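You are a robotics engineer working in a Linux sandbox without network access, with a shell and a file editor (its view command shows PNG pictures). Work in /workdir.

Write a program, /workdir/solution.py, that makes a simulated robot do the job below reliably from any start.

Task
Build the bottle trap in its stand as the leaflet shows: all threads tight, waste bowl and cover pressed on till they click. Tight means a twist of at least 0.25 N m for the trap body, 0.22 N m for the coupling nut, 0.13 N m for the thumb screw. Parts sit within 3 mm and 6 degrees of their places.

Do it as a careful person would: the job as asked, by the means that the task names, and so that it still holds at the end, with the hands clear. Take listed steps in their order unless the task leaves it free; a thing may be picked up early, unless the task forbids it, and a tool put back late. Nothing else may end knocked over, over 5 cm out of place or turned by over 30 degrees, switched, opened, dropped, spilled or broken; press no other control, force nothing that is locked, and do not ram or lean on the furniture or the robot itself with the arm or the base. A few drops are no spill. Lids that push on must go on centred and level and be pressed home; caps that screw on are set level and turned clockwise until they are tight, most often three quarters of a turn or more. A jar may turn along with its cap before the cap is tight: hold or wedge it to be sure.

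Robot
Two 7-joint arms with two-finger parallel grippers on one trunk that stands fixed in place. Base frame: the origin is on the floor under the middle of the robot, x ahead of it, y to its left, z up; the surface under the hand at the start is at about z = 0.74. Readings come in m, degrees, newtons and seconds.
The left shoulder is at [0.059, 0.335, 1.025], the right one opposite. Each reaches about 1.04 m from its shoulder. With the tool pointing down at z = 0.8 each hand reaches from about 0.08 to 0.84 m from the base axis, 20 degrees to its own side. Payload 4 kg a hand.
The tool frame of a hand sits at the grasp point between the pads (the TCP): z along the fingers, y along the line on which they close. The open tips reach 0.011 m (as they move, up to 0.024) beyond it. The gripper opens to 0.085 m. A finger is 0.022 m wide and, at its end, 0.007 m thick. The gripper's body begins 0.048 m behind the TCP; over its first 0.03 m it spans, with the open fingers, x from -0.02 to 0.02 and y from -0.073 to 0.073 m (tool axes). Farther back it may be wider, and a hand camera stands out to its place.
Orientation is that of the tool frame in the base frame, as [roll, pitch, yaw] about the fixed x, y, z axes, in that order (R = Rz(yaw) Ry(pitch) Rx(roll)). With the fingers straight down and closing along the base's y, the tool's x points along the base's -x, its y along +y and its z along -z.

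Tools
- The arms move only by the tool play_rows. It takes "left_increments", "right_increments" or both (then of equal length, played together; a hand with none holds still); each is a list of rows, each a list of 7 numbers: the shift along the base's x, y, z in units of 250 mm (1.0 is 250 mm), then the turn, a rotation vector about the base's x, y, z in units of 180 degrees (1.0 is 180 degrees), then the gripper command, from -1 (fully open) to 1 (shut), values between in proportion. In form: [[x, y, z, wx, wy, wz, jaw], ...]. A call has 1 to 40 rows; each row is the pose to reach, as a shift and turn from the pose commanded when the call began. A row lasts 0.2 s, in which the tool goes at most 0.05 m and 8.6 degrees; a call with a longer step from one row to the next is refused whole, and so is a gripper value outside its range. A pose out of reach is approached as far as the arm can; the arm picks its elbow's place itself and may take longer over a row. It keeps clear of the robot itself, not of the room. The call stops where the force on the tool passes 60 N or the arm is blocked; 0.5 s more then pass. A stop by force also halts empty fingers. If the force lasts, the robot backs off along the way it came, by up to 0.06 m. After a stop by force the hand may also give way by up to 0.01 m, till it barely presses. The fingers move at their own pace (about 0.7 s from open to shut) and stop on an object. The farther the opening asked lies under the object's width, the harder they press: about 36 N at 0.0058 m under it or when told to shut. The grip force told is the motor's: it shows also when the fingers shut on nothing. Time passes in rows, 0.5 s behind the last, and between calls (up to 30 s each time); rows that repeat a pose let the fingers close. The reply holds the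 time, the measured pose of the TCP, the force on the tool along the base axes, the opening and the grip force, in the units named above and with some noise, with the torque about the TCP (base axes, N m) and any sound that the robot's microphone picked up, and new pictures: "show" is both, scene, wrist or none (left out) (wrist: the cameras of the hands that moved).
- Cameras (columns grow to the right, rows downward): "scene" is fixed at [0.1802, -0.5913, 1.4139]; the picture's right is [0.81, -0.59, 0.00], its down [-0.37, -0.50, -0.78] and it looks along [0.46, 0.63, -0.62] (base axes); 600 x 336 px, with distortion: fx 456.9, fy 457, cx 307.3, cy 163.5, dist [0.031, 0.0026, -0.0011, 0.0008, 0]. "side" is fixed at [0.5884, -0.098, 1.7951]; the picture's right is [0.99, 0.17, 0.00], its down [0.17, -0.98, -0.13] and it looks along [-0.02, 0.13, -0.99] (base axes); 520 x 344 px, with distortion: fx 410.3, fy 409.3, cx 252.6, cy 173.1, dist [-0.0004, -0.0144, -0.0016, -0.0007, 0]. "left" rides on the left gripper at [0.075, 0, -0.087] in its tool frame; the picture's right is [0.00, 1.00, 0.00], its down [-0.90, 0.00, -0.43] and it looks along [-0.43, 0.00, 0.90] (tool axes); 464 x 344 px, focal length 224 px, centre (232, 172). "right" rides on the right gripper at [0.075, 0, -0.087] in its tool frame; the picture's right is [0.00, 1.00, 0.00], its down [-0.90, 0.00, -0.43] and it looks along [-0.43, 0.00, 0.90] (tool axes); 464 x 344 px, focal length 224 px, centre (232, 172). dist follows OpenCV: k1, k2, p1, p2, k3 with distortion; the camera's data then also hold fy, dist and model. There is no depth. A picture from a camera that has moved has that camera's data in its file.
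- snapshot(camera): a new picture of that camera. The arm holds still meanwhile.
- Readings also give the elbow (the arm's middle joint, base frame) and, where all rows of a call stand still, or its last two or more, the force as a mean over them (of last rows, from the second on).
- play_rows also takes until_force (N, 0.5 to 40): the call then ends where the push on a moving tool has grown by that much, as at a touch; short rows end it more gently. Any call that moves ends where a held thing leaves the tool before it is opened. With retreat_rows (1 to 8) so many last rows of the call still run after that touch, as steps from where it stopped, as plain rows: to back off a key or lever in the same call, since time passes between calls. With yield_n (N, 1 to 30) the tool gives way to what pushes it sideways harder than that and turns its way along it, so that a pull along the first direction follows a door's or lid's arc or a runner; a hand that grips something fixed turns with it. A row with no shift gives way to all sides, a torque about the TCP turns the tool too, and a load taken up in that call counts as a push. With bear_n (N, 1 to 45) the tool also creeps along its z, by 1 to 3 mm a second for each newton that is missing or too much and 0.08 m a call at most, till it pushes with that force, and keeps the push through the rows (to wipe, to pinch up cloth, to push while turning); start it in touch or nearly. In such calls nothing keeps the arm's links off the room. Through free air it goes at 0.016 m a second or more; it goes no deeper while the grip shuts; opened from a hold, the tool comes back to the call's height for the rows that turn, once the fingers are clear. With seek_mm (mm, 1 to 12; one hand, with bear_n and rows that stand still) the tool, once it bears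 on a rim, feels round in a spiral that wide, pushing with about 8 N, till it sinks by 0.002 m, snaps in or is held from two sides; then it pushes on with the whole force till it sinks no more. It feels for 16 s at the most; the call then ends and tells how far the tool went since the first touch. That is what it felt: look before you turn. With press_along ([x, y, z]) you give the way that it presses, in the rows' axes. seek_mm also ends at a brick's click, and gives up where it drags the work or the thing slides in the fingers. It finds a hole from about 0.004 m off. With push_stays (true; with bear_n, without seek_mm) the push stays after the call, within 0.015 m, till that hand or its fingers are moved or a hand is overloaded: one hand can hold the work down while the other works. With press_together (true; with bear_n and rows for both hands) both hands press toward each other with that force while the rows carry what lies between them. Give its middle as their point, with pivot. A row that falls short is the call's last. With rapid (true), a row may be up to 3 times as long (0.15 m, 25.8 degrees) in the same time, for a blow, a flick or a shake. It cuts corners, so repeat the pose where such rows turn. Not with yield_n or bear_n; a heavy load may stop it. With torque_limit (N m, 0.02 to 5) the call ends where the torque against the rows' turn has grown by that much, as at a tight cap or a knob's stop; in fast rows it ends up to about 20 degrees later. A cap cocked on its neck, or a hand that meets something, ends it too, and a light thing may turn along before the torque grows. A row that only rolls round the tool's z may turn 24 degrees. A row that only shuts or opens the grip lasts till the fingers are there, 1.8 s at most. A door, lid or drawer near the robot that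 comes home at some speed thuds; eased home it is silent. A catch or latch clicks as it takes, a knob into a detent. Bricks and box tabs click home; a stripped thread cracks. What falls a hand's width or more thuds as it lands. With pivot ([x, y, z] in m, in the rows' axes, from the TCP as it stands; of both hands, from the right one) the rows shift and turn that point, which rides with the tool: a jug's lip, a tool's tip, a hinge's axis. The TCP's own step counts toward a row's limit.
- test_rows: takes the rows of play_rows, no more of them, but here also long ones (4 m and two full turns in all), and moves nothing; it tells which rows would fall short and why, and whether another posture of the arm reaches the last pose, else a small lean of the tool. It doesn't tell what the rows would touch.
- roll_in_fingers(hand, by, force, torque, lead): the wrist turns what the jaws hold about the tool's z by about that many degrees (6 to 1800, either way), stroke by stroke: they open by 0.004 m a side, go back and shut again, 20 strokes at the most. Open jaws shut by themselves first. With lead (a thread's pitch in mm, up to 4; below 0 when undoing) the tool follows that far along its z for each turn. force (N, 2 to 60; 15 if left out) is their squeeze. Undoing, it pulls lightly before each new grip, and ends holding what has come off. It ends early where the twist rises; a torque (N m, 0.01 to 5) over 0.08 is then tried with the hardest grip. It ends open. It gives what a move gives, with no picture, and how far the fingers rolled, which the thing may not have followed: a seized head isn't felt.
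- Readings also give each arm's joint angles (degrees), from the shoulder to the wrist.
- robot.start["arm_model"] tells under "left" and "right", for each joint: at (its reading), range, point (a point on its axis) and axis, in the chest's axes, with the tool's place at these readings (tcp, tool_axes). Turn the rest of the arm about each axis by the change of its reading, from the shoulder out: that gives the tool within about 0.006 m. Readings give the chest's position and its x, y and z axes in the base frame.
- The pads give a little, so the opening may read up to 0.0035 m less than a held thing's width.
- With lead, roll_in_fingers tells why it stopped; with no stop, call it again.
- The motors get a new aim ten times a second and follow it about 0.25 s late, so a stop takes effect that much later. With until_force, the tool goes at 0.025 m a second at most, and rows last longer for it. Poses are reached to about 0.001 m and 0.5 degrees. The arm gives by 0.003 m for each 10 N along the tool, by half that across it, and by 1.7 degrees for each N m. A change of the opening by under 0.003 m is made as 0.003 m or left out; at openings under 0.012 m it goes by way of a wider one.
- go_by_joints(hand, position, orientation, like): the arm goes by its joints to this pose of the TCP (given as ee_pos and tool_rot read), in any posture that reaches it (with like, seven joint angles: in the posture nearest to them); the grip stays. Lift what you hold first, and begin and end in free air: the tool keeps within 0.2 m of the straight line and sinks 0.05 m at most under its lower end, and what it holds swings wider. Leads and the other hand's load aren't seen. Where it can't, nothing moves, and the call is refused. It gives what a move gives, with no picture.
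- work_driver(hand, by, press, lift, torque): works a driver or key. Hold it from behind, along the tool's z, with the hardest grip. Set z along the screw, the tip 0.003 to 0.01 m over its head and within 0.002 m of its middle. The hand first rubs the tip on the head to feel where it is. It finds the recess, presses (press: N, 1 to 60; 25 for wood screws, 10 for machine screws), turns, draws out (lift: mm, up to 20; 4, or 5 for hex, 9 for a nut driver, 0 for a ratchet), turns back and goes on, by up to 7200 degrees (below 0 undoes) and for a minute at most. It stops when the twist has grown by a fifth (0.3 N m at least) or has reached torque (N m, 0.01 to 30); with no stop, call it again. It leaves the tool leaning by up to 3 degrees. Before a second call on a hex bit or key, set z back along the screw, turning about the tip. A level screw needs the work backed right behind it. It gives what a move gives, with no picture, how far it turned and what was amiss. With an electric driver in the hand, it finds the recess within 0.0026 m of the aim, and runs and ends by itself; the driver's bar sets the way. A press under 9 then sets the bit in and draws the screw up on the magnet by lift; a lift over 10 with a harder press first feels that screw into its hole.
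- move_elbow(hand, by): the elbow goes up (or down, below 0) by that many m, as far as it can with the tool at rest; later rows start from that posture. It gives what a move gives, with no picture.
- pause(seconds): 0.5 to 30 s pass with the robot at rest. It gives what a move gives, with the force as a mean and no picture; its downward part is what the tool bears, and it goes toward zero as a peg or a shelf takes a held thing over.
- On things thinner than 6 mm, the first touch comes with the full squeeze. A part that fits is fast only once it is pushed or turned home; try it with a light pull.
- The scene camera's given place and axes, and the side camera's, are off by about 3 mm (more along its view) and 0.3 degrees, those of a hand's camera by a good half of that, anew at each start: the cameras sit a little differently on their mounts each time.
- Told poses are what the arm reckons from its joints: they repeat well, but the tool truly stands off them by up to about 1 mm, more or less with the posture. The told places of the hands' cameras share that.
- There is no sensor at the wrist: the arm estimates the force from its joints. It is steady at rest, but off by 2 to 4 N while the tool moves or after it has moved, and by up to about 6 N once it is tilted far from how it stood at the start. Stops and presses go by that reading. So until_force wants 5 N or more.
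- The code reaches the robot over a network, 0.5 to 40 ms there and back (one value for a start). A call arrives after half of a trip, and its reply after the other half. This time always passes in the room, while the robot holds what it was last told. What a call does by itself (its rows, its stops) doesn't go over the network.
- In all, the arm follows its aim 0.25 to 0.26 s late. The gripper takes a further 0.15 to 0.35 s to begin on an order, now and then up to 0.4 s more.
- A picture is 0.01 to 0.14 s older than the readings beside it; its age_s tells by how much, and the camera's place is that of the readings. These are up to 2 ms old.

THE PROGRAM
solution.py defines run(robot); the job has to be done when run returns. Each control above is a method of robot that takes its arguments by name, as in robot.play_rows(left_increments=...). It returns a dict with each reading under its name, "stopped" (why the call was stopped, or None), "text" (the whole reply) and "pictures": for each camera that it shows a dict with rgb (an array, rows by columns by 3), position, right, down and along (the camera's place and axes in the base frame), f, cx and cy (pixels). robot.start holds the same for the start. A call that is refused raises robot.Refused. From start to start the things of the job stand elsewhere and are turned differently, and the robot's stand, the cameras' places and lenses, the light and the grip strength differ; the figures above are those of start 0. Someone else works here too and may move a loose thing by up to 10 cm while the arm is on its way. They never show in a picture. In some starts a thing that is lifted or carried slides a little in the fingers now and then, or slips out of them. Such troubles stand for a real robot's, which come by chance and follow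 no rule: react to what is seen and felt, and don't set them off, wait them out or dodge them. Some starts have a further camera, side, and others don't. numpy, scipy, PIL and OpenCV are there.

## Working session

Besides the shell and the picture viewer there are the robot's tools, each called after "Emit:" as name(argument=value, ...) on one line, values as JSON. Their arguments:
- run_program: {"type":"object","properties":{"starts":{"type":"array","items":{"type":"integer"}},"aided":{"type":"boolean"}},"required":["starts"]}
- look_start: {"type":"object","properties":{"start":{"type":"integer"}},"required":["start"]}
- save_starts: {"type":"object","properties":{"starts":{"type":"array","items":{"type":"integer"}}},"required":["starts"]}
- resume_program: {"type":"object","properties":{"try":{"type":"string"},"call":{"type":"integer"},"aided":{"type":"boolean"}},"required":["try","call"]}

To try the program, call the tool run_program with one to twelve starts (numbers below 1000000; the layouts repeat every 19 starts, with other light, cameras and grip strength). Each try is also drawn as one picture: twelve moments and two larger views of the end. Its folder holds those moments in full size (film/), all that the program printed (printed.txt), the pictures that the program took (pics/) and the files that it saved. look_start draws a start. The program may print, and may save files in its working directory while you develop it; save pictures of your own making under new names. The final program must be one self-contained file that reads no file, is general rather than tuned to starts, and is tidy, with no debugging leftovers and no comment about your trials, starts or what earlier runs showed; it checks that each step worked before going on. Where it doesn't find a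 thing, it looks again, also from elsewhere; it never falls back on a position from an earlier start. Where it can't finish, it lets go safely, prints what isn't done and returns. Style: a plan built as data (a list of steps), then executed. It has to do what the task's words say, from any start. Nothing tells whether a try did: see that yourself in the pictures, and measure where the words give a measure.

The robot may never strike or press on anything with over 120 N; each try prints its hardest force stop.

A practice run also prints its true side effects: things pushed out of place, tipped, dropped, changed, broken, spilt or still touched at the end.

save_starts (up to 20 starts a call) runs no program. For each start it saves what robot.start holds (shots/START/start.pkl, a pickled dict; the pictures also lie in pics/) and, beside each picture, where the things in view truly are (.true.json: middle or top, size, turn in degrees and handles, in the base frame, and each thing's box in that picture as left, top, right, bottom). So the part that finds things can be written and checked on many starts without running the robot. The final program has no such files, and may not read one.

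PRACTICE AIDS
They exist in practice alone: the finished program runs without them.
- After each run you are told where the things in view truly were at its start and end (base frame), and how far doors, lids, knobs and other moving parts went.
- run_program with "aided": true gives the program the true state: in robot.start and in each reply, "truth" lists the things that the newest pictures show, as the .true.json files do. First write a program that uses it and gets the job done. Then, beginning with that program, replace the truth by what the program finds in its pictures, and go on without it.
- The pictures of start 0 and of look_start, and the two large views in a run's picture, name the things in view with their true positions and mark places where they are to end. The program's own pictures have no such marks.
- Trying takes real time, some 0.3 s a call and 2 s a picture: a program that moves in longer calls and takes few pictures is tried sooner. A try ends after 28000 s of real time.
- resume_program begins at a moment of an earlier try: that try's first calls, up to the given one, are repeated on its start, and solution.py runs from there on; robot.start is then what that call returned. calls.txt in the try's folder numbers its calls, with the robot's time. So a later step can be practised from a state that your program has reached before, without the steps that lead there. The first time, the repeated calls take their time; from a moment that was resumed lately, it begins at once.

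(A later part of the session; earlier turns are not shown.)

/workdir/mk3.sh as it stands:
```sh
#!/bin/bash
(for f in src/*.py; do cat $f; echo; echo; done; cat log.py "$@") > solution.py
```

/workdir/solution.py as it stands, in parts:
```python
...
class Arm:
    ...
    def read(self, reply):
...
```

```bash
cd /workdir && ./mk3.sh && python -c "import ast;ast.parse(open('solution.py').read())" && cat src/d_vision.py
```

```text
# ---------------------------------------------------------------- pictures

BOARD_RGB = np.array([72.0, 88.0, 76.0])
# log(red/green), log(blue/green), their spread, and the range of log brightness, with the board at BOARD_RGB
COLOURS = {"board": (-0.18, -0.13, 0.07, 3.3, 4.62), "table": (-0.20, -0.17, 0.07, 4.8, 5.5),
           "wood": (0.30, -0.38, 0.12, 3.6, 5.4), "white": (0.04, 0.01, 0.08, 4.3, 5.9),
           "grey": (0.02, 0.04, 0.08, 3.4, 5.1), "steel": (0.03, 0.03, 0.08, 3.6, 5.9),
           "black": (0.0, -0.06, 0.16, 2.0, 3.95), "teal": (-0.80, 0.0, 0.30, 2.6, 5.0),
           "blue": (-0.24, 0.39, 0.20, 3.6, 5.4), "red": (0.85, -0.12, 0.25, 3.2, 5.2),
           "orange": (0.61, -0.65, 0.20, 3.4, 5.2), "yellow": (0.17, -0.80, 0.21, 3.6, 5.4),
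           "brass": (0.27, -0.93, 0.26, 3.0, 5.4)}
KINDRED = ({"white", "grey", "steel", "black"}, {"yellow", "brass"})
DIRECTIONS = 8


def kin_of(colour):
    """The colours that a picture does not tell from this one."""
    return next((group for group in KINDRED if colour in group), {colour})


class View:
    """A hand camera's picture with the camera's pose; the hand in it is masked out."""

    def __init__(self, picture, tool, opening, mount, tint=None):
        axes = Rotation.from_matrix(np.transpose([picture[key] for key in ("right", "down", "along")])).as_matrix()
        self.told, self.tool, self.opening = frame(axes, picture["position"]), tool, opening
        self.focal, self.centre = picture["f"], np.array([picture["cx"], picture["cy"]]) - 0.5
        self.raw = cv2.GaussianBlur(np.asarray(picture["rgb"], np.float32), (0, 0), 0.6)
        self.size = np.array(self.raw.shape[1::-1])
        self.set_mount(mount)
        self.tint = self.board_colour() if tint is None else tint
        self.image, self.shares = np.float32(self.raw * BOARD_RGB / self.tint), {}

    def set_mount(self, mount):
        self.camera = self.told @ mount
        self.eye = self.camera[:3, 3]
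        hand = np.zeros(self.raw.shape[:2], np.uint8)
        for box in hand_boxes(self.opening)[:15]:
            corners = self.project(apply(self.tool, list(itertools.product(*zip(box.low, box.high)))))
            cv2.fillConvexPoly(hand, cv2.convexHull(np.round(corners).astype(np.int32)), 1)
        self.free = cv2.dilate(hand, np.ones((5, 5), np.uint8)) == 0
        self.free[:3], self.free[-3:], self.free[:, :3], self.free[:, -3:] = False, False, False, False

    def move(self, offset):
        """Corrects where the hand stood when the picture was taken."""
        self.told, self.tool, self.camera = (shift(*offset) @ pose for pose in (self.told, self.tool, self.camera))
        self.eye = self.camera[:3, 3]

    def board_colour(self):
        """The darker green in the picture."""
        red, green, blue = np.moveaxis(self.raw, -1, 0)
        greenish = self.free & (green > 1.04 * red) & (green > 1.06 * blue) & (green > 30)
        pixels = self.raw[greenish] if greenish.any() else BOARD_RGB[None]
        return np.median(pixels[pixels[:, 1] <= np.median(pixels[:, 1])], 0)

    def project(self, points):
        local = (points - self.eye) @ self.camera[:3, :3]
        return local[..., :2] / np.maximum(local[..., 2:], 0.005) * self.focal + self.centre

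    def pixels(self, uv):
        cols, rows = np.moveaxis(np.clip(uv + 0.5, 0, self.size - 1).astype(int), -1, 0)
        return rows, cols

    def sees(self, points):
        return self.free[self.pixels(self.project(points))]

    def share(self, colour):
        """For each pixel, how surely it has this colour rather than an unrelated one."""
        if colour not in self.shares:
            red, green, blue = cv2.split(np.log(self.image + 8))
            level, likeness = (red + green + blue) / 3, {}
            for name, (warm, cool, spread, darkest, brightest) in COLOURS.items():
                if name == colour or name not in kin_of(colour):
                    misfit = (((red - green - warm) ** 2 + (blue - green - cool) ** 2) / spread ** 2
                              + (level - np.clip(level, darkest, brightest)) ** 2 / 0.12 ** 2)
                    likeness[name] = 1 / (1 + misfit / 2) ** 2
            self.shares[colour] = (likeness[colour] / (np.max(list(likeness.values()), 0) + 0.01)) ** 2
        return self.shares[colour]

    @cached_property
    def edge_maps(self):
        """For each direction across an edge, how clear an edge there is at each pixel."""
        smooth = np.log(cv2.GaussianBlur(self.image, (0, 0), 0.5) + 25)
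        across, down = (cv2.Sobel(smooth, -1, dx, 1 - dx) / 8 for dx in (1, 0))
        total = np.linalg.norm(np.hypot(across, down), axis=2) + 1e-6
        maps = []
        for angle in np.arange(DIRECTIONS) * np.pi / DIRECTIONS:
            slope = np.linalg.norm(across * np.cos(angle) + down * np.sin(angle), axis=2)
            maps.append(slope ** 2 / (slope ** 2 + 0.055 ** 2) * (slope / total) ** 4)
        return np.array(maps, np.float32)

    def hidden(self, points, others):
        hidden = np.zeros(len(points), bool)
        for shape, pose in others:
            back = inverse(pose)
            hidden |= shape.hides(apply(back, points), apply(back, self.eye))
        return hidden

    def shown(self, item, pose, others=()):
        """The share of the item that is in the picture and not hidden."""
        points = apply(pose, item.shape.samples[::2])
        return np.mean(self.sees(points) & ~self.hidden(points, others))

    def outline(self, shape, pose, others=(), pixels=2.5):
        """The shape's edge points and tangents (in its frame) that the camera can see."""
        eye = apply(inverse(pose), self.eye)
        spacing = pixels * np.linalg.norm(eye - shape.middle) / self.focal
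        points, tangents = shape.visible_edges(eye, spacing)
        seen = ~self.hidden(apply(pose, points), others)
        return points[seen], tangents[seen]

    def across(self, points, tangents):
        """Pixels of edge points and the unit normals of the edges in the picture."""
        uv = self.project(points)
        along = unit(self.project(points + 1e-4 * tangents) - uv)
        return uv, along[:, ::-1] * [-1, 1]

    def measure(self, pose, outline, radius):
        """Finds the picture's edges near an outline: world points, pixel gradients, offsets and weights."""
        points = apply(pose, outline[0])
        uv, normal = self.across(points, outline[1] @ pose[:3, :3].T)
        steps = np.arange(-radius - 1, radius + 1.01, 0.25)
        profile = 0
        for side in (-1, 0, 1):
            at = np.float32(uv[:, None] + steps[:, None] * normal[:, None] + side * (normal[:, ::-1] * [1, -1])[:, None])
            profile = profile + cv2.remap(self.image, at[..., 0], at[..., 1], cv2.INTER_CUBIC) / 3
        slope, steps = np.linalg.norm(profile[:, 4:] - profile[:, :-4], axis=2), steps[3:-3]
        before, here, after = slope[:, :-2], slope[:, 1:-1], slope[:, 2:]
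        merit = (here >= after) * (here > before) * np.minimum(here, 30) * np.exp(-(steps / radius) ** 2)
        best = np.arange(len(uv)), merit.argmax(1)
        offset = steps[best[1]] + 0.125 * (before - after)[best] / np.minimum((before - 2 * here + after)[best], -1e-6)
        weight = np.clip((here[best] - 4) / 15, 0, 1) * (merit[best] > 0) / (1 + (offset / (0.4 * radius)) ** 2) ** 2
        gradient = np.stack([np.sum((self.project(points + 1e-5 * axis) - uv) * normal, 1) / 1e-5
                             for axis in np.eye(3)], 1)
        return points, gradient, np.where(weight > 0, offset, 0), weight * self.free[self.pixels(uv)]

    def edge_layers(self, normal):
        return np.round(np.arctan2(normal[:, 1], normal[:, 0]) * DIRECTIONS / np.pi).astype(int) % DIRECTIONS

    def clarity(self, shape, pose, others=(), moves=np.zeros((1, 3)), toll=0.0):
        """How many clear edges of the picture lie on the shape's, after each move, less a toll for each one expected."""
        points, tangents = self.outline(shape, pose, others)
        points = apply(pose, points)
        layers = self.edge_layers(self.across(points, tangents @ pose[:3, :3].T)[1])
        at = self.pixels(self.project(points + moves[:, None]))
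        return np.sum((self.edge_maps[(layers, *at)] - toll) * self.free[at], 1)

    def agreement(self, item, pose, others=(), moves=np.zeros((1, 3))):
        """How well edges and colours bear out the item at the pose, after each move, and how much of it shows."""
        points, tangents = self.outline(item.shape, pose, pixels=4)
        points, body = apply(pose, points), apply(pose, item.shape.samples)
        uv, normal = self.across(points, tangents @ pose[:3, :3].T)
        facing = self.edge_layers(normal)
        distance = np.linalg.norm(apply(pose, item.shape.middle) - self.eye)
        sideways = np.c_[normal, 0 * facing] @ self.camera[:3, :3].T * 3.5 * distance / self.focal
        beside = np.concatenate([points + sideways, points - sideways])
        behind = beside + unit(beside - self.eye) * 2 * item.shape.reach
        beside = beside[~self.hidden(behind, [(item.shape, pose)])]
        means, shown = [], 1.0
        for samples, layer in ((points, None), (body, self.share(item.colour)), (beside, self.share(item.colour))):
            rows, cols = self.pixels(self.project(samples + moves[:, None]))
            seen = self.free[rows, cols] & ~self.hidden(samples, others)
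            values = self.edge_maps[facing, rows, cols] if layer is None else layer[rows, cols]
            means.append(np.sum(values * seen, 1) / (seen.sum(1) + 1))
            shown = np.minimum(shown, seen.sum(1) / (len(samples) + 1))
        return np.sqrt(np.maximum(means[0] * (means[1] - means[2]), 0)), shown


# ---------------------------------------------------------------- fitting shapes to pictures

def twist_rows(points, gradient, centre, axes):
    """How a shift and a turn about the centre, in these axes, move edge points across their edges."""
    return np.hstack([gradient @ axes, np.cross(points - centre, gradient) @ axes])


def twisted(pose, twist, centre, axes=np.eye(3)):
    rot = Rotation.from_rotvec(axes @ twist[3:]).as_matrix()
    return shift(*(axes @ twist[:3])) @ turned_about(pose, centre, rot)


def variances(slack):
    """Variances from a slack: three shifts in mm and three turns in degrees."""
    return (np.array(slack) * np.repeat([MM, np.pi / 180], 3)) ** 2


def fit(shape, pose, views, slack, others=(), radius=4.0, axes=np.eye(3), centre=None):
    """Moves a shape, within its slack, until its edges lie on those in the pictures."""
    centre = apply(pose, shape.middle) if centre is None else centre
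    prior, twist, found = 1 / variances(slack), np.zeros(6), pose
    for step in range(9):
        if step in (0, 4):
            outlines = [view.outline(shape, found, others) for view in views]
        matrix, vector = np.diag(prior), -prior * twist
        for view, outline in zip(views, outlines):
            if len(outline[0]):
                points, gradient, offset, weight = view.measure(found, outline, max(1.5, radius * 0.72 ** step))
                rows = twist_rows(points, gradient, centre + axes @ twist[:3], axes)
                depth = np.r_[0.008 * (centre - view.eye) @ axes, 0, 0, 0]
                doubt = np.diag(variances((0.2, 0.2, 0.2, 0.4, 0.4, 0.1))) + np.outer(depth, depth)
                weighted = np.linalg.solve(np.eye(6) + (rows.T * weight) @ rows @ doubt, rows.T * weight)
                matrix, vector = matrix + weighted @ rows, vector + weighted @ offset
        twist = twist + np.linalg.solve(matrix, vector)
        found = twisted(pose, twist, centre, axes)
    return found


def level_moves(reach, step):
    steps = np.arange(-reach, reach + step / 2, step)
    return np.array([(x, y, 0) for x in steps for y in steps])


def clearest(things, views, reach, others=()):
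    """The level shift, within the reach, that puts the edges of these shapes and poses on the clearest ones seen."""
    moves = level_moves(reach, reach / 10)
    scores = sum(view.clarity(*thing, [*others, *(rest for rest in things if rest is not thing)], moves)
                 for thing in things for view in views)
    return shift(*moves[scores.argmax()])


def rough_mount(views, landmarks):
    """The shift of a camera across its tool with which views at several headings agree best on the landmarks."""
    moves, side = level_moves(16 * MM, MM), 33
    maps = np.reshape([[view.clarity(*landmark, moves=moves) for view in views] for landmark in landmarks],
                      (len(landmarks), len(views), side, side))

    def clarity(offset):
        cells = [(view.tool[:2, :3] @ offset) / MM for view in views]
        return sum(sum(ndimage.shift(seen, by, order=1) for seen, by in zip(row, cells)).max() for row in maps)

    to_camera = views[0].told[:3, :3].T @ views[0].tool[:3, :3]
    return shift(*to_camera @ max(level_moves(9 * MM, MM), key=clarity))


def calibrate(views, landmarks, mount):
    """Finds how a camera sits on its mount, and where the landmarks are, from views at several headings."""
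    for view in views:
        view.set_mount(mount)
    poses = [clearest([landmark], views, 10 * MM) @ landmark[1] for landmark in landmarks]
    prior = 1 / np.concatenate([variances((2, 2, 2, 0.2, 0.2, 0.2))] + [variances((20, 20, 0.2, 0.03, 0.03, 3))] * len(poses))
    state = np.r_[mount[:3, 3], np.radians(rotation_vector(mount[:3, :3])), np.zeros(6 * len(poses))]
    for step in range(10):
        if step in (0, 5):
            outlines = [[view.outline(shape, pose, pixels=4) for (shape, _), pose in zip(landmarks, poses)]
                        for view in views]
        matrix, vector = np.diag(prior), -prior * state
        for view, sights in zip(views, outlines):
            square, column = np.zeros_like(matrix), np.zeros_like(vector)
            for i, (pose, outline) in enumerate(zip(poses, sights)):
                points, gradient, offset, weight = view.measure(pose, outline, max(1.5, 4 * 0.8 ** step))
                rows = np.zeros((len(points), len(prior)))
                rows[:, :6] = -twist_rows(points, gradient, view.eye, view.camera[:3, :3])
                rows[:, 6 * i + 6:6 * i + 12] = twist_rows(points, gradient, pose[:3, 3], np.eye(3))
                square, column = square + (rows.T * weight) @ rows, column + rows.T @ (weight * offset)
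            own = square[:, :6] @ np.linalg.inv(square[:6, :6] + np.diag(1 / variances((0.3, 0.3, 0.3, 0.04, 0.04, 0.04))))
            matrix, vector = matrix + square - own @ square[:6], vector + column - own @ column[:6]
        change = np.linalg.solve(matrix, vector)
        state += change
        mount = mount @ twisted(np.eye(4), change[:6], np.zeros(3))
        poses = [twisted(pose, change[6 * i + 6:6 * i + 12], pose[:3, 3]) for i, pose in enumerate(poses)]
        for view in views:
            view.set_mount(mount)
    return mount, [(shape, pose) for (shape, _), pose in zip(landmarks, poses)]
```

```bash
cd /workdir && cat src/e_scene.py
```

```text
# ---------------------------------------------------------------- finding things

CELL = 2 * MM
TABLE_FRONT = 0.06       # the table ends within this much of the board's front
CONVINCING, UPSIDE_DOWN_DOUBT, OFF_BOARD_DOUBT, LEANING_DOUBT = 0.36, 0.13, 0.05, 0.03
LEVEL, ASKEW = (6, 6, 0.5, 0.3, 0.3, 12), (6, 6, 5, 10, 10, 12)


def evidence(views, colour, points):
    """From -0.5 to 0.5, how well the views agree that there is something of this colour at each point."""
    total, count = 0.0, 0.5
    for view in views:
        at = view.pixels(view.project(points))
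        total, count = total + (view.share(colour)[at] - 0.5) * view.free[at], count + view.free[at]
    return np.float32(total / count)


def footprint(points, cell):
    """A filter that answers to the ground covered by the points, with other colours round it."""
    half = int(np.linalg.norm(points[:, :2], axis=1).max() / cell) + 7
    covered = np.zeros((2 * half + 1,) * 2, np.uint8)
    covered[tuple(np.round(points[:, :2] / cell).astype(int).T + half)] = 1
    covered = cv2.morphologyEx(covered, cv2.MORPH_CLOSE, np.ones((3, 3), np.uint8))
    distance = ndimage.distance_transform_edt(~ndimage.binary_fill_holes(covered))
    border = (distance > 2) & (distance < 7)
    return np.float32(covered / covered.sum() - 0.6 * border / border.sum())


def likely_poses(item, rest, views, ground, count, where=True, step=12, apart=0.03):
    """The poses on the ground, a grid of points, at which the item's colour fills its footprint best."""
    rest = shift(*-apply(rest, item.shape.middle)[:2]) @ rest
    cloud = apply(rest, item.shape.cloud)
    found = evidence(views, item.colour, ground + EZ * np.median(cloud[:, 2]))
    yaws = np.arange(0, (item.period if abs(rest[2, 2]) > 0.99 else 360) or 1, step)
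    cell = ground[1, 0, 0] - ground[0, 0, 0]
    answers = np.array([cv2.filter2D(found, -1, footprint(cloud @ turn(EZ, yaw).T, cell)) for yaw in yaws])
    answers = np.where(where, answers, -1)
    best, poses = answers.max(0), []
    for _ in range(count):
        at = np.unravel_index(best.argmax(), best.shape)
        if best[at] < 0.4 * answers.max():
            break
        poses.append(frame(turn(EZ, yaws[answers[:, at[0], at[1]].argmax()]), ground[at]) @ rest)
        best[np.linalg.norm(ground - ground[at], axis=2) < apart] = -1
    return poses


def best_views(views, item, pose, others=(), count=4):
    """The views that show most of the item, and largest."""
    shown = [view.shown(item, pose, others) for view in views]
    worth = [share ** 2 / np.linalg.norm(view.eye - pose[:3, 3]) for view, share in zip(views, shown)]
    return [views[i] for i in np.argsort(worth)[::-1][:count] if shown[i] > 0.2]


def agreement(item, pose, views, others=(), moves=np.zeros((1, 3))):
    """From 0 to 1, how well the views bear out the item at the pose, after each of the moves."""
    total, weight = np.zeros(len(moves)), 0.05
    for view in views:
        score, shown = view.agreement(item, pose, others, moves)
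        total, weight = total + score * shown, weight + shown
    return total / weight


def track(item, pose, views, others=(), reach=8 * MM, slack=LEVEL):
    """Looks for the item on the level near a pose; returns how convincing the find is, and its pose."""
    views = best_views(views, item, pose, others)
    moves = level_moves(reach, CELL)
    pose = shift(*moves[agreement(item, pose, views, others, moves).argmax()]) @ pose
    pose = fit(item.shape, pose, views, slack, others)
    return agreement(item, pose, views, others)[0], pose


def ground_grid(centre, half_size, cell=CELL):
    x, y = (np.arange(middle - half, middle + half, cell) for middle, half in zip(centre[:2], half_size))
    return np.stack(np.broadcast_arrays(x[:, None], y, centre[2]), -1)


def find_slab(item, views, ground, load=()):
    """Finds the board or the stand, with its load, whichever way round it lies; returns the score and the pose."""
    poses = [frame(turn(EZ, wrap(heading(pose[:3, 0]), 180) + extra), pose[:3, 3])
             for pose in likely_poses(item, np.eye(4), views, ground, 4 if load else 1, step=3, apart=0.1)
             for extra in range(0, int(item.period), 180)]
    return max((track(item, pose, views, [(shape, pose @ place) for shape, place in load], 24 * MM, (8, 8, 1, 0.1, 0.1, 3))
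                for pose in poses), key=lambda find: find[0])


def is_upright(pose):
    return bool(pose[2, 2] > 0.75)


def keyed(pose, views, others=()):
    """The cup's pose, turned about its axis to where the views show the edges of its hexagon foot."""
    barrel, foot = (Shape(solid) for solid in CUP.shape.solids)
    turns, scores = [frame(turn(EZ, spin)) for spin in np.arange(CUP.period)], 0
    for view in views:
        centred = fit(barrel, pose, [view], (2, 2, 0.3, 0.3, 0.3, 0.3), others)
        scores += np.array([view.clarity(foot, centred @ spin, [(barrel, centred), *others])[0] for spin in turns])
    return pose @ turns[ndimage.gaussian_filter1d(scores, 2, mode="wrap").argmax()]


def mouthed(pose, views, others):
    """The sieve's pose, or the same end for end, whichever has its mouth where the views show one."""
    options = [fit(SIEVE.shape, pose @ flip, views, LEVEL, others) for flip in (np.eye(4), frame(turn(EX, 180), EZ * SIEVE.height))]
    return max(options, key=lambda option: sum(view.clarity(SIEVE.shape, option, others, toll=0.3)[0] for view in views))


def shared_out(items, finds):
    """The finds, best first, led by those that give each item a spot of its own with the best scores in all."""
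    finds, spots, best = sorted(finds, key=lambda find: -find[0]), [], {}
    for find in finds:
        _, pose, item, _ = find
        middle = apply(pose, item.shape.middle)[:2]
        spot = next((i for i, other in enumerate(spots) if np.linalg.norm(other - middle) < 20 * MM), len(spots))
        spots += [middle] * (spot == len(spots))
        best.setdefault((items.index(item), spot), find)
    table = np.zeros((len(items), len(spots)))
    for at, find in best.items():
        table[at] = max(find[0] - CONVINCING, 0)
    chosen = [best[at] for at in zip(*optimize.linear_sum_assignment(-table)) if table[at]]
    return sorted(chosen, key=lambda find: -find[0]) + finds


class Scene:
    """Where the board, the stand and the parts are, and which parts are built in."""

    def __init__(self, board, stand):
        self.board, self.stand = board, stand
        self.poses, self.scores, self.built, self.fallen, self.reliefs = {}, {}, [], set(), {}
        self.grid = ground_grid(board[:3, 3], (0.45, 0.6))
        self.backdrop = np.zeros(self.grid.shape[:2])

    def floor(self, points):
        """The height of the table, the board or the stand's plate under each point."""
        height = np.full(np.shape(points)[:-1], self.board[2, 3] - BOARD_THICKNESS)
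        for item, pose in ((BOARD, self.board), (STAND, self.stand)):
            slab = item.shape.solids[0]
            over = np.all(np.abs(apply(inverse(pose), points)[..., :2]) < slab.high[:2], -1)
            height = np.where(over, pose[2, 3] + slab.high[2], height)
        return height

    def clearance(self, item, pose):
        """How far the item at this pose is above the floor, or a ring above the rails; below 0 if it is sunk in."""
        points = apply(pose, item.shape.cloud)
        on_rails = FIXTURES.contains(apply(inverse(self.board), points) * (1, 1, 0) + EZ * RAIL_HEIGHT / 2)
        return np.min(points[:, 2] - self.floor(points) - RAIL_HEIGHT * on_rails * item.is_ring)

    def cells(self, points):
        index = np.round((points[..., :2] - self.grid[0, 0, :2]) / CELL).astype(int)
        return tuple(np.moveaxis(np.clip(index, 0, np.array(self.grid.shape[:2]) - 1), -1, 0))

    def others(self, *without):
        return [(item.shape, pose) for item, pose in self.poses.items() if item not in without]

    def move_tower(self, stand):
        """Moves the stand on the level, with all that is built in it."""
        stand = frame(turn(EZ, heading(stand[:3, 0])), (*stand[:2, 3], self.stand[2, 3]))
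        for item in self.built:
            self.poses[item] = stand @ inverse(self.stand) @ self.poses[item]
        self.stand = stand

    def on_tower(self, pose):
        """Whether something at this pose is in the stand or over it."""
        offset = pose[:3, 3] - self.stand[:3, 3]
        return bool(np.linalg.norm(offset[:2]) < 25 * MM and offset[2] > 15 * MM)

    def relief(self, *without):
        key = [pose.tobytes() for pose in (self.stand, *(pose for _, pose in self.others(*without)))]
        if self.reliefs.get(without, [None])[0] != key:
            self.reliefs = {**dict(list(self.reliefs.items())[-1:]), without: (key, Relief(self, without))}
        return self.reliefs[without][1]

    def top(self, *without):
        """The height of the highest part."""
        return max([apply(pose, shape.cloud)[:, 2].max() for shape, pose in self.others(*without)] + [self.board[2, 3] + 0.04])

    def clashes(self, item, pose):
        """Whether the item at this pose would share its room with another part or with the leaflet."""
        def share_inside(shape, pose, box, place):
            local = apply(inverse(place) @ pose, shape.samples)
            return np.all((local > box.cloud.min(0)) & (local < box.cloud.max(0)), 1).mean()

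        return np.mean(self.backdrop[self.cells(apply(pose, item.shape.samples))] > 0) > 0.15 or any(
            share_inside(item.shape, pose, *other) > 0.3 or share_inside(*other, item.shape, pose) > 0.55
            for other in self.others(item))

    def leaning(self, item, pose, views):
        """The best find near a pose for a part that has fallen and may lean on something, or lie on it."""
        views, others, options = best_views(views, item, pose), self.others(), []
        moves = np.array(list(itertools.product(range(-12, 13, 3), range(-12, 13, 3), (0, 4, 8)))) * MM
        for tilt, side in [(0, 0), *itertools.product((10, 22, 36, 52), range(0, 360, 40))]:
            tilted = turned_about(pose, apply(pose, item.shape.middle), turn(turn(EZ, side)[:, 0], tilt))
            points = apply(tilted, item.shape.cloud)
            tilted = shift(z=self.floor(points).min() - points[:, 2].min()) @ tilted
            tried = moves if tilt else np.concatenate([moves + EZ * height * MM for height in range(0, 60, 12)])
            scores = agreement(item, tilted, views, others, tried)
            options.append((scores.max(), shift(*tried[scores.argmax()]) @ tilted))
        best = sorted(options, key=lambda option: -option[0])[:3]
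        return max((track(item, pose, views, others, 2 * MM, ASKEW) for _, pose in best), key=lambda find: find[0])

    def spun(self, item, pose, views):
        """The pose, turned within the item's outline to where the views bear it out best."""
        others = self.others()
        views = best_views(views, item, pose, others, 6)
        if item is not BODY:
            return (keyed if item is CUP else mouthed)(pose, views, others)
        return max((pose @ frame(turn(EZ, spin)) for spin in range(0, 360, 10)),
                   key=lambda option: agreement(item, option, views, others)[0] + 10 * min(self.clearance(item, option), 0))

    def districts(self, margin, afar):
        """Where a part can be: grids of points, which of the points count, and the doubt on a find there."""
        corners = apply(self.board, [(x, y, 0) for x in (-1, 1) for y in (-1, 1)] * np.r_[BOARD_HALF_SIZE, 0])
        ground = ground_grid(self.board[:3, 3], np.ptp(corners, axis=0) / 2 + (0.2 if afar else margin))
        ground[..., 2] = self.floor(ground)
        near = np.all(np.abs(apply(inverse(self.board), ground)[..., :2]) < BOARD_HALF_SIZE + margin, -1)
        free = (self.backdrop[self.cells(ground)] == 0) & (ground[..., 0] > corners[:, 0].min() - TABLE_FRONT)
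        plate = ground_grid(self.stand[:3, 3] + EZ * STAND.shape.solids[0].high[2], (0.15, 0.15))
        on_plate = self.floor(plate) > plate[..., 2] - MM
        return [(ground, near & free, 0.0)] + [(plate, on_plate, 0.0), (ground, ~near & free, OFF_BOARD_DOUBT)] * afar

    def search(self, items, views, margin=0.03, afar=True):
        """Searches the board with a margin round it, and if asked the whole table; returns the items not found."""
        for item in items:
            self.poses.pop(item, None)
        finds, districts = [], self.districts(margin, afar)
        for item in items:
            rivals, own = sum(other.colour in kin_of(item.colour) for other in PARTS), []
            for rest, (ground, where, doubt) in itertools.product(item.rests, districts):
                slack = ASKEW if item is BODY and abs(rest[2, 2]) < 0.99 else LEVEL
                for pose in likely_poses(item, rest, views, ground, 3 + rivals * (where is districts[0][1]), where):
                    if not self.clashes(item, pose):
                        score, pose = track(item, pose, views, self.others(), slack=slack)
                        afloat = abs(self.clearance(item, pose)) > 4 * MM
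                        own.append((score - doubt - 2 * LEANING_DOUBT * afloat, pose, item, slack))
            own.sort(key=lambda find: -find[0])
            if own and own[0][0] < max(0.9 * self.scores.get(item, 0), CONVINCING):
                leaning = [self.leaning(item, find[1], views) for find in own[:3]]
                own += [(score - LEANING_DOUBT, pose, item, ASKEW) for score, pose in leaning]
            finds += [(score - UPSIDE_DOWN_DOUBT * (item not in self.fallen and pose[2, 2] < -0.9), pose, *rest)
                      for score, pose, *rest in own]
        for score, pose, item, slack in shared_out(items, finds):
            least = max(CONVINCING, 0.7 * self.scores.get(item, 0))
            if score > least and item not in self.poses and not self.clashes(item, pose):
                if item in (CUP, SIEVE, BODY):
                    slack = slack[:5] + (0.3,) if item is CUP else slack
                    score, pose = track(item, self.spun(item, pose, views), views, self.others(), slack=slack)
                afloat = self.clearance(item, pose)
                self.poses[item] = shift(z=-afloat * (afloat < 2.5 * MM)) @ pose
                self.scores.setdefault(item, score)
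        return [item for item in items if item not in self.poses]

    def map_backdrop(self, views):
        """Takes whatever hides the table behind the board for a slope like that of the propped leaflet."""
        table = self.grid - EZ * BOARD_THICKNESS
        bare = np.zeros(table.shape[:2], np.float32)
        for view in views:
            at = view.pixels(view.project(table))
            bare = np.maximum(bare, (view.share("table") + view.share("board"))[at] * view.free[at])
        for shape, pose in self.others():
            bare[self.cells(apply(pose, shape.cloud))] = 1
        hidden = cv2.morphologyEx(np.uint8(bare < 0.5), cv2.MORPH_OPEN, np.ones((12, 12), np.uint8))
        behind = apply(inverse(self.board), table)[..., 0] * np.sign(self.board[0, 0]) - BOARD_HALF_SIZE[0]
        self.backdrop = hidden * (behind > 0) * (table[..., 2] + np.minimum(0.01 + 1.6 * behind, 0.26))


class Relief:
    """The heights of all that stands on the table, widened by a few margins."""

    MARGINS = (12 * MM, 8 * MM, 4 * MM)

    def __init__(self, scene, without=()):
        self.cells = scene.cells
        heights = np.float32(np.maximum(scene.floor(scene.grid), scene.backdrop))
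        for shape, pose in [(FIXTURES, scene.board), (STAND.shape, scene.stand)] + scene.others(*without):
            points = apply(pose, shape.cloud)
            np.maximum.at(heights, self.cells(points), points[:, 2])
        discs = [cv2.getStructuringElement(cv2.MORPH_ELLIPSE, (2 * round(m / CELL) + 1,) * 2) for m in self.MARGINS]
        self.heights = [cv2.dilate(heights, disc) for disc in discs]

    def room(self, points):
        """The widest margin with which the points can be lowered to where they are, or 0."""
        at, height = self.cells(points), points[:, 2]
        for margin, heights in zip(self.MARGINS, self.heights):
            if np.all(height - np.minimum(height - height.min(), margin) / 2 > heights[at] + 0.1 * MM):
                return margin
        return 0.0

    def lack(self, points):
        """How far the points have to rise to be well clear."""
        return np.max(self.heights[0][self.cells(points)] - points[:, 2]) + self.MARGINS[0]
```

```bash
cd /workdir && cat src/f_arm.py src/i_plan.py
```

```text
# ---------------------------------------------------------------- arms

class Trouble(Exception):
    """Something did not go as planned; the step may be tried again."""


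class Arm:
    """One arm: its readings, a model of its reach with the elbow up, and its moves."""

    ROLL_LIMIT, BEND_RANGE = 150.0, (28.0, 112.0)

    def __init__(self, robot, side):
        self.robot, self.side = robot, side
        start, model = robot.start, robot.start["arm_model"][side]
        chest = frame(np.transpose(start["chest axes"]), start["chest position"])
        joints = apply(chest, [model["point"][i] for i in (1, 3, 5)] + [model["tcp"]])
        self.shoulder, self.outward = joints[0], np.sign(joints[0][1])
        self.upper, self.fore, self.hand = np.linalg.norm(np.diff(joints, axis=0), axis=1)
        self.longest = self.upper + self.fore - 8 * MM
        self.roll_sign = np.sign(np.dot(model["axis"][6], model["tool_axes"][2]))
        self.correction, self.mount, self.tint = np.zeros(3), np.eye(4), None
        self.held, self.in_hand, self.held_width, self.clicked = None, None, 0.0, False
        self.read(start)
        self.aim, self.opening = self.pose, FULL_OPENING

    def read(self, reply):
        value = {key[len(self.side) + 1:]: np.array(v) for key, v in reply.items() if key.startswith(self.side)}
        rot = Rotation.from_euler("xyz", value["tool_rot"], degrees=True).as_matrix()
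        self.pose = frame(rot, value["ee_pos"] + self.correction)
        self.force, self.torque, self.joints = value["force"], value["ft_torque"], value["joint angles"]
        self.width, self.squeeze, self.elbow = float(value["width"]), float(value["grasp_force"]), value["elbow"]
        heard = " ".join(line for line in reply.get("text", "").splitlines() if line.startswith("heard"))
        self.clicked |= "snap" in heard or "click" in heard
        self.reply = reply

    def correct(self, offset):
        """Takes it that the hand truly stands this far from where it was thought to."""
        self.correction = self.correction + offset
        self.pose, self.aim = shift(*offset) @ self.pose, shift(*offset) @ self.aim

    def rest(self):
        self.read(self.robot.pause(seconds=0.5))

    def look(self):
        self.rest()
        picture = self.robot.snapshot(camera=self.side)["pictures"][self.side]
        picture = {**picture, "position": picture["position"] + self.correction}
        return View(picture, self.pose, self.width, self.mount, self.tint)

    @property
    def load(self):
        """The pose of the held part."""
        return self.pose @ self.in_hand

    def cloud(self):
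        """Points on the hand and on what it holds, in the tool's frame."""
        held = [apply(self.in_hand, self.held.shape.cloud[::3])] if self.held else []
        return np.concatenate([hand_cloud(self.held_width if self.held else self.opening), *held])

    def posture(self, pose):
        """Distance from shoulder to wrist, and the wrist's bend and roll, at this pose or at each of a stack of them."""
        span = pose[..., :3, 3] - self.hand * pose[..., :3, 2] - self.shoulder
        stretch, along = np.linalg.norm(span, axis=-1, keepdims=True), unit(span)
        foot = np.clip((self.upper ** 2 - self.fore ** 2 + stretch ** 2) / (2 * stretch), -self.upper, self.upper)
        forearm = span - foot * along - np.sqrt(self.upper ** 2 - foot ** 2) * unit(EZ - along[..., 2:] * along)
        x, y, z = np.einsum("...i,...ij->j...", forearm, pose[..., :3, :3])
        return np.linalg.norm(span, axis=-1), np.degrees(np.arctan2(np.hypot(x, y), z)), -np.degrees(np.arctan2(y, x))

    def effort(self, pose):
        """How awkward the pose, or each of a stack, is for this arm; infinite if it is out of reach."""
        stretch, bend, roll = self.posture(pose)
        reached = ((0.36 < stretch) & (stretch <= self.longest) & (abs(roll) < self.ROLL_LIMIT)
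                   & (self.BEND_RANGE[0] < bend) & (bend < self.BEND_RANGE[1]))
        return (roll / 120) ** 4 + 3 * stretch + 12 * np.maximum(stretch - self.longest + 0.05, 0) + np.where(reached, 0, np.inf)

    def rolled(self, pose, roll):
        """The pose, brought within reach and with the wrist rolled this far from its middle."""
        pose = self.leaned(pose)
        return pose @ frame(turn(EZ, roll - self.posture(pose)[2]))

    def leaned(self, pose):
        """The pose, leaned away from the shoulder by as little as brings it within reach."""
        hinge = unit(np.cross(pose[:3, 2], pose[:3, 3] - self.shoulder))
        for _ in range(40):
            stretch, bend, _ = self.posture(pose)
            excess = max(np.degrees((stretch - self.longest) / self.hand), (bend - self.BEND_RANGE[1]) / 2 - 1)
            if excess <= 0:
                break
            pose = turned_about(pose, pose[:3, 3], turn(hinge, excess + 0.02))
        return pose

    def rows(self, start, poses):
        jaw, spin = 1 - 2 * self.opening / FULL_OPENING, np.zeros(3)
        for pose in poses:
            short = rotation_vector(pose[:3, :3] @ start[:3, :3].T)
            spin = min(short, short - 360 * unit(short), key=lambda option: np.linalg.norm(option - spin))
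            yield [*((pose[:3, 3] - start[:3, 3]) / 0.25).tolist(), *(spin / 180).tolist(), float(jaw)]

    def play(self, poses, **options):
        """Goes through the poses, one a row; returns why it stopped early, or None."""
        for first in range(0, len(poses), 36):
            batch = poses[first:first + 36]
            self.read(self.robot.play_rows(**{self.side + "_increments": list(self.rows(self.aim, batch))}, **options))
            stopped = self.reply["stopped"]
            self.aim = self.pose if stopped else batch[-1]
            if stopped and "left the tool" in stopped and self.held:
                raise Trouble(f"the {self.held.name} has left the fingers")
            if stopped:
                return stopped
        return None

    def follow(self, poses):
        """Goes through the poses in free air and checks that the hand arrives with what it holds."""
        while poses:
            batch, poses = poses[:15], poses[15:]
            stopped = self.play(batch)
            if stopped and "left the tool" in stopped:
                nearest = np.argmin([np.dot(gap(self.pose, pose), (200, 1)) for pose in batch])
                poses = self.line(self.aim, batch[nearest]) + batch[nearest + 1:] + poses
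                continue
            distance, angle = gap(self.pose, self.aim)
            if distance > 1.5 * MM or angle > 1:
                self.aim = self.pose
            if stopped or distance > 10 * MM or angle > 3:
                raise Trouble(f"the {self.side} hand did not arrive ({stopped or 'it fell short'})")
            if len(batch) > 4:
                self.raise_elbow()

    def raise_elbow(self):
        """Rolling the wrist swings the elbow aside; this brings it back up."""
        along = unit(self.pose[:3, 3] - self.hand * self.pose[:3, 2] - self.shoulder)
        if angle_between(np.cross(along, self.elbow - self.shoulder), np.cross(along, EZ)) > 18:
            self.read(self.robot.move_elbow(hand=self.side, by=0.25))

    def unwind(self):
        """Turns a shoulder back that has spun round on the way; the hand has to be in free air."""
        if abs(self.joints[0]) > 110:
            angles = Rotation.from_matrix(self.aim[:3, :3]).as_euler("xyz", degrees=True)
            self.read(self.robot.go_by_joints(hand=self.side, position=(self.aim[:3, 3] - self.correction).tolist(),
                                              orientation=angles.tolist(), like=[0, 20, 0, 90, 0, 70, self.joints[6]]))
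            self.aim = self.pose

    def line(self, start, end, step=0.04):
        distance, angle = gap(start, end)
        count = int(np.ceil(max(distance / step, angle / 8, 1)))
        return [blend(start, end, (i + 1) / count) for i in range(count)]

    def swing(self, start, end):
        """A straight path on which the wrist rolls the way that keeps it off its stop."""
        now = self.roll_sign * self.joints[6]
        first, last = now + wrap(self.posture(start)[2] - now), self.posture(end)[2]
        level = start.copy()
        level[:3, 3] = end[:3, 3]
        hinge = np.cross(start[:3, 2], end[:3, 2])
        level[:3, :3] = turn(unit(hinge), angle_between(start[:3, 2], end[:3, 2])) @ start[:3, :3]
        count, path = int(max(gap(start, level)[0] / 0.04, (gap(start, level)[1] + abs(last - first)) / 7.5)) + 1, []
        for share in np.arange(1, count) / count:
            pose = self.leaned(blend(start, level, share))
            path.append(pose @ frame(turn(EZ, first + share * (last - first) - self.posture(pose)[2])))
        return [pose for a, b in zip([start] + path, path + [end]) for pose in self.line(a, b, 0.048)]

    def move(self, goal, step=0.04):
        self.follow(self.line(self.aim, goal, step))

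    def settle(self, goal):
        """Goes to a pose near by and corrects what is left by the readings."""
        self.move(goal)
        tried = 0.0
        for _ in range(6):
            distance, angle = gap(self.pose, goal)
            tried += distance / 2
            if distance < 0.35 * MM and angle < 0.25 or tried > 4 * MM:
                break
            self.aim = blend(goal, self.pose, 0.5)
            self.play([goal])

    def feel(self, goal, force=7.0, step=2.5 * MM):
        """Goes slowly toward the goal; returns whether it met something on the way."""
        stopped = self.play(self.line(self.aim, goal, step), until_force=force)
        if stopped and "left the tool" in stopped:
            return self.feel(goal, force, step)
        return bool(stopped)

    def roll(self, degrees, step, **options):
        """Rolls the tool round its own axis; returns why it stopped early, or None."""
        angles = np.linspace(0, degrees, int(np.ceil(abs(degrees) / step)) + 1)[1:]
        return self.play([self.aim @ frame(turn(EZ, angle)) for angle in angles], **options)

    def rise(self, height, step=0.04):
        self.move(self.leaned(shift(z=height) @ self.aim), step)

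    def set_opening(self, opening):
        self.opening = float(np.clip(opening, 0, FULL_OPENING))
        return self.play([self.aim])

    def grip(self, item, width):
        self.set_opening(0)
        self.held_width = width
        if abs(self.width - width) > 4 * MM:
            raise Trouble(f"the fingers missed the {item.name}")

    def holds(self):
        return self.held is not None and abs(self.width - self.held_width) < 4.5 * MM
# ---------------------------------------------------------------- the plan

@dataclass(frozen=True)
class Step:
    """One step of the leaflet (lengths in mm)."""

    skill: object
    part: Item
    guide: Item = None       # the piece on which the part is lined up
    rim: float = 0.0         # height above the board of what the part has to pass
    ledge: float = 0.0       # and of the ledge round its hole, where that lies deeper
    early: float = 0.0       # how far above its seat the fingers let go of it
    lead: float = 0.0        # of the thread
    torque: float = 0.0      # N m from which the thread is tight
    push: float = 0.0        # N to bear down with


PLAN = [
    Step(Builder.place, CUP, guide=STAND, rim=34),
    Step(Builder.place, SIEVE, guide=CUP, rim=78),
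    Step(Builder.place, SEAL, guide=CUP, rim=88),
    Step(Builder.place, BODY, guide=CUP, rim=88),
    Step(Builder.screw, BODY, lead=2, torque=0.25, push=24),
    Step(Builder.place, PIPE, guide=BODY, rim=141),
    Step(Builder.place, WASHER, guide=PIPE, rim=196),
    Step(Builder.place, SLIP_RING, guide=PIPE, rim=196),
    Step(Builder.place, NUT, guide=PIPE, rim=196),
    Step(Builder.screw, NUT, lead=2, torque=0.22, push=22),
    Step(Builder.place, BOWL, guide=PIPE, rim=196),
    Step(Builder.press, BOWL, push=35),
    Step(Builder.place, GASKET, guide=BOWL, rim=226),
    Step(Builder.place, FIBRE_WASHER, guide=BOWL, rim=226),
    Step(Builder.place, STRAINER, guide=BOWL, rim=227, early=4.5),
    Step(Builder.place, SCREW, guide=STRAINER, rim=230, ledge=213.4),
    Step(Builder.wring, SCREW, lead=1, torque=0.13),
    Step(Builder.place, COVER, guide=SCREW, rim=245),
    Step(Builder.press, COVER, push=35),
]
ATTEMPTS = 10


def persist(robot, action, recover=lambda trouble: None):
    """Does something, recovering from troubles and trying again; returns the last trouble if it never works."""
    trouble, attempts = None, ATTEMPTS
    while attempts > 0:
        try:
            if trouble:
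                recover(trouble)
            action()
            return None
        except (Trouble, robot.Refused) as error:
            trouble = error.with_traceback(None)
            attempts -= ATTEMPTS / 2 if isinstance(error, Lost) else 1
    return trouble


def run(robot):
    builder, todo = Builder(robot), list(PLAN)
    trouble = persist(robot, builder.survey)
    while todo and not trouble:
        step = todo[0]
        trouble = persist(robot, partial(step.skill, builder, step), partial(builder.recover, step))
        todo = todo if trouble else todo[1:]
    if builder.scene:
        persist(robot, builder.clear_hands)
    if trouble:
        print(f"Stopped: {trouble}. Not done:", ", ".join(f"{step.skill.__name__} the {step.part.name}" for step in todo))
    else:
        print("The bottle trap is built.")
```

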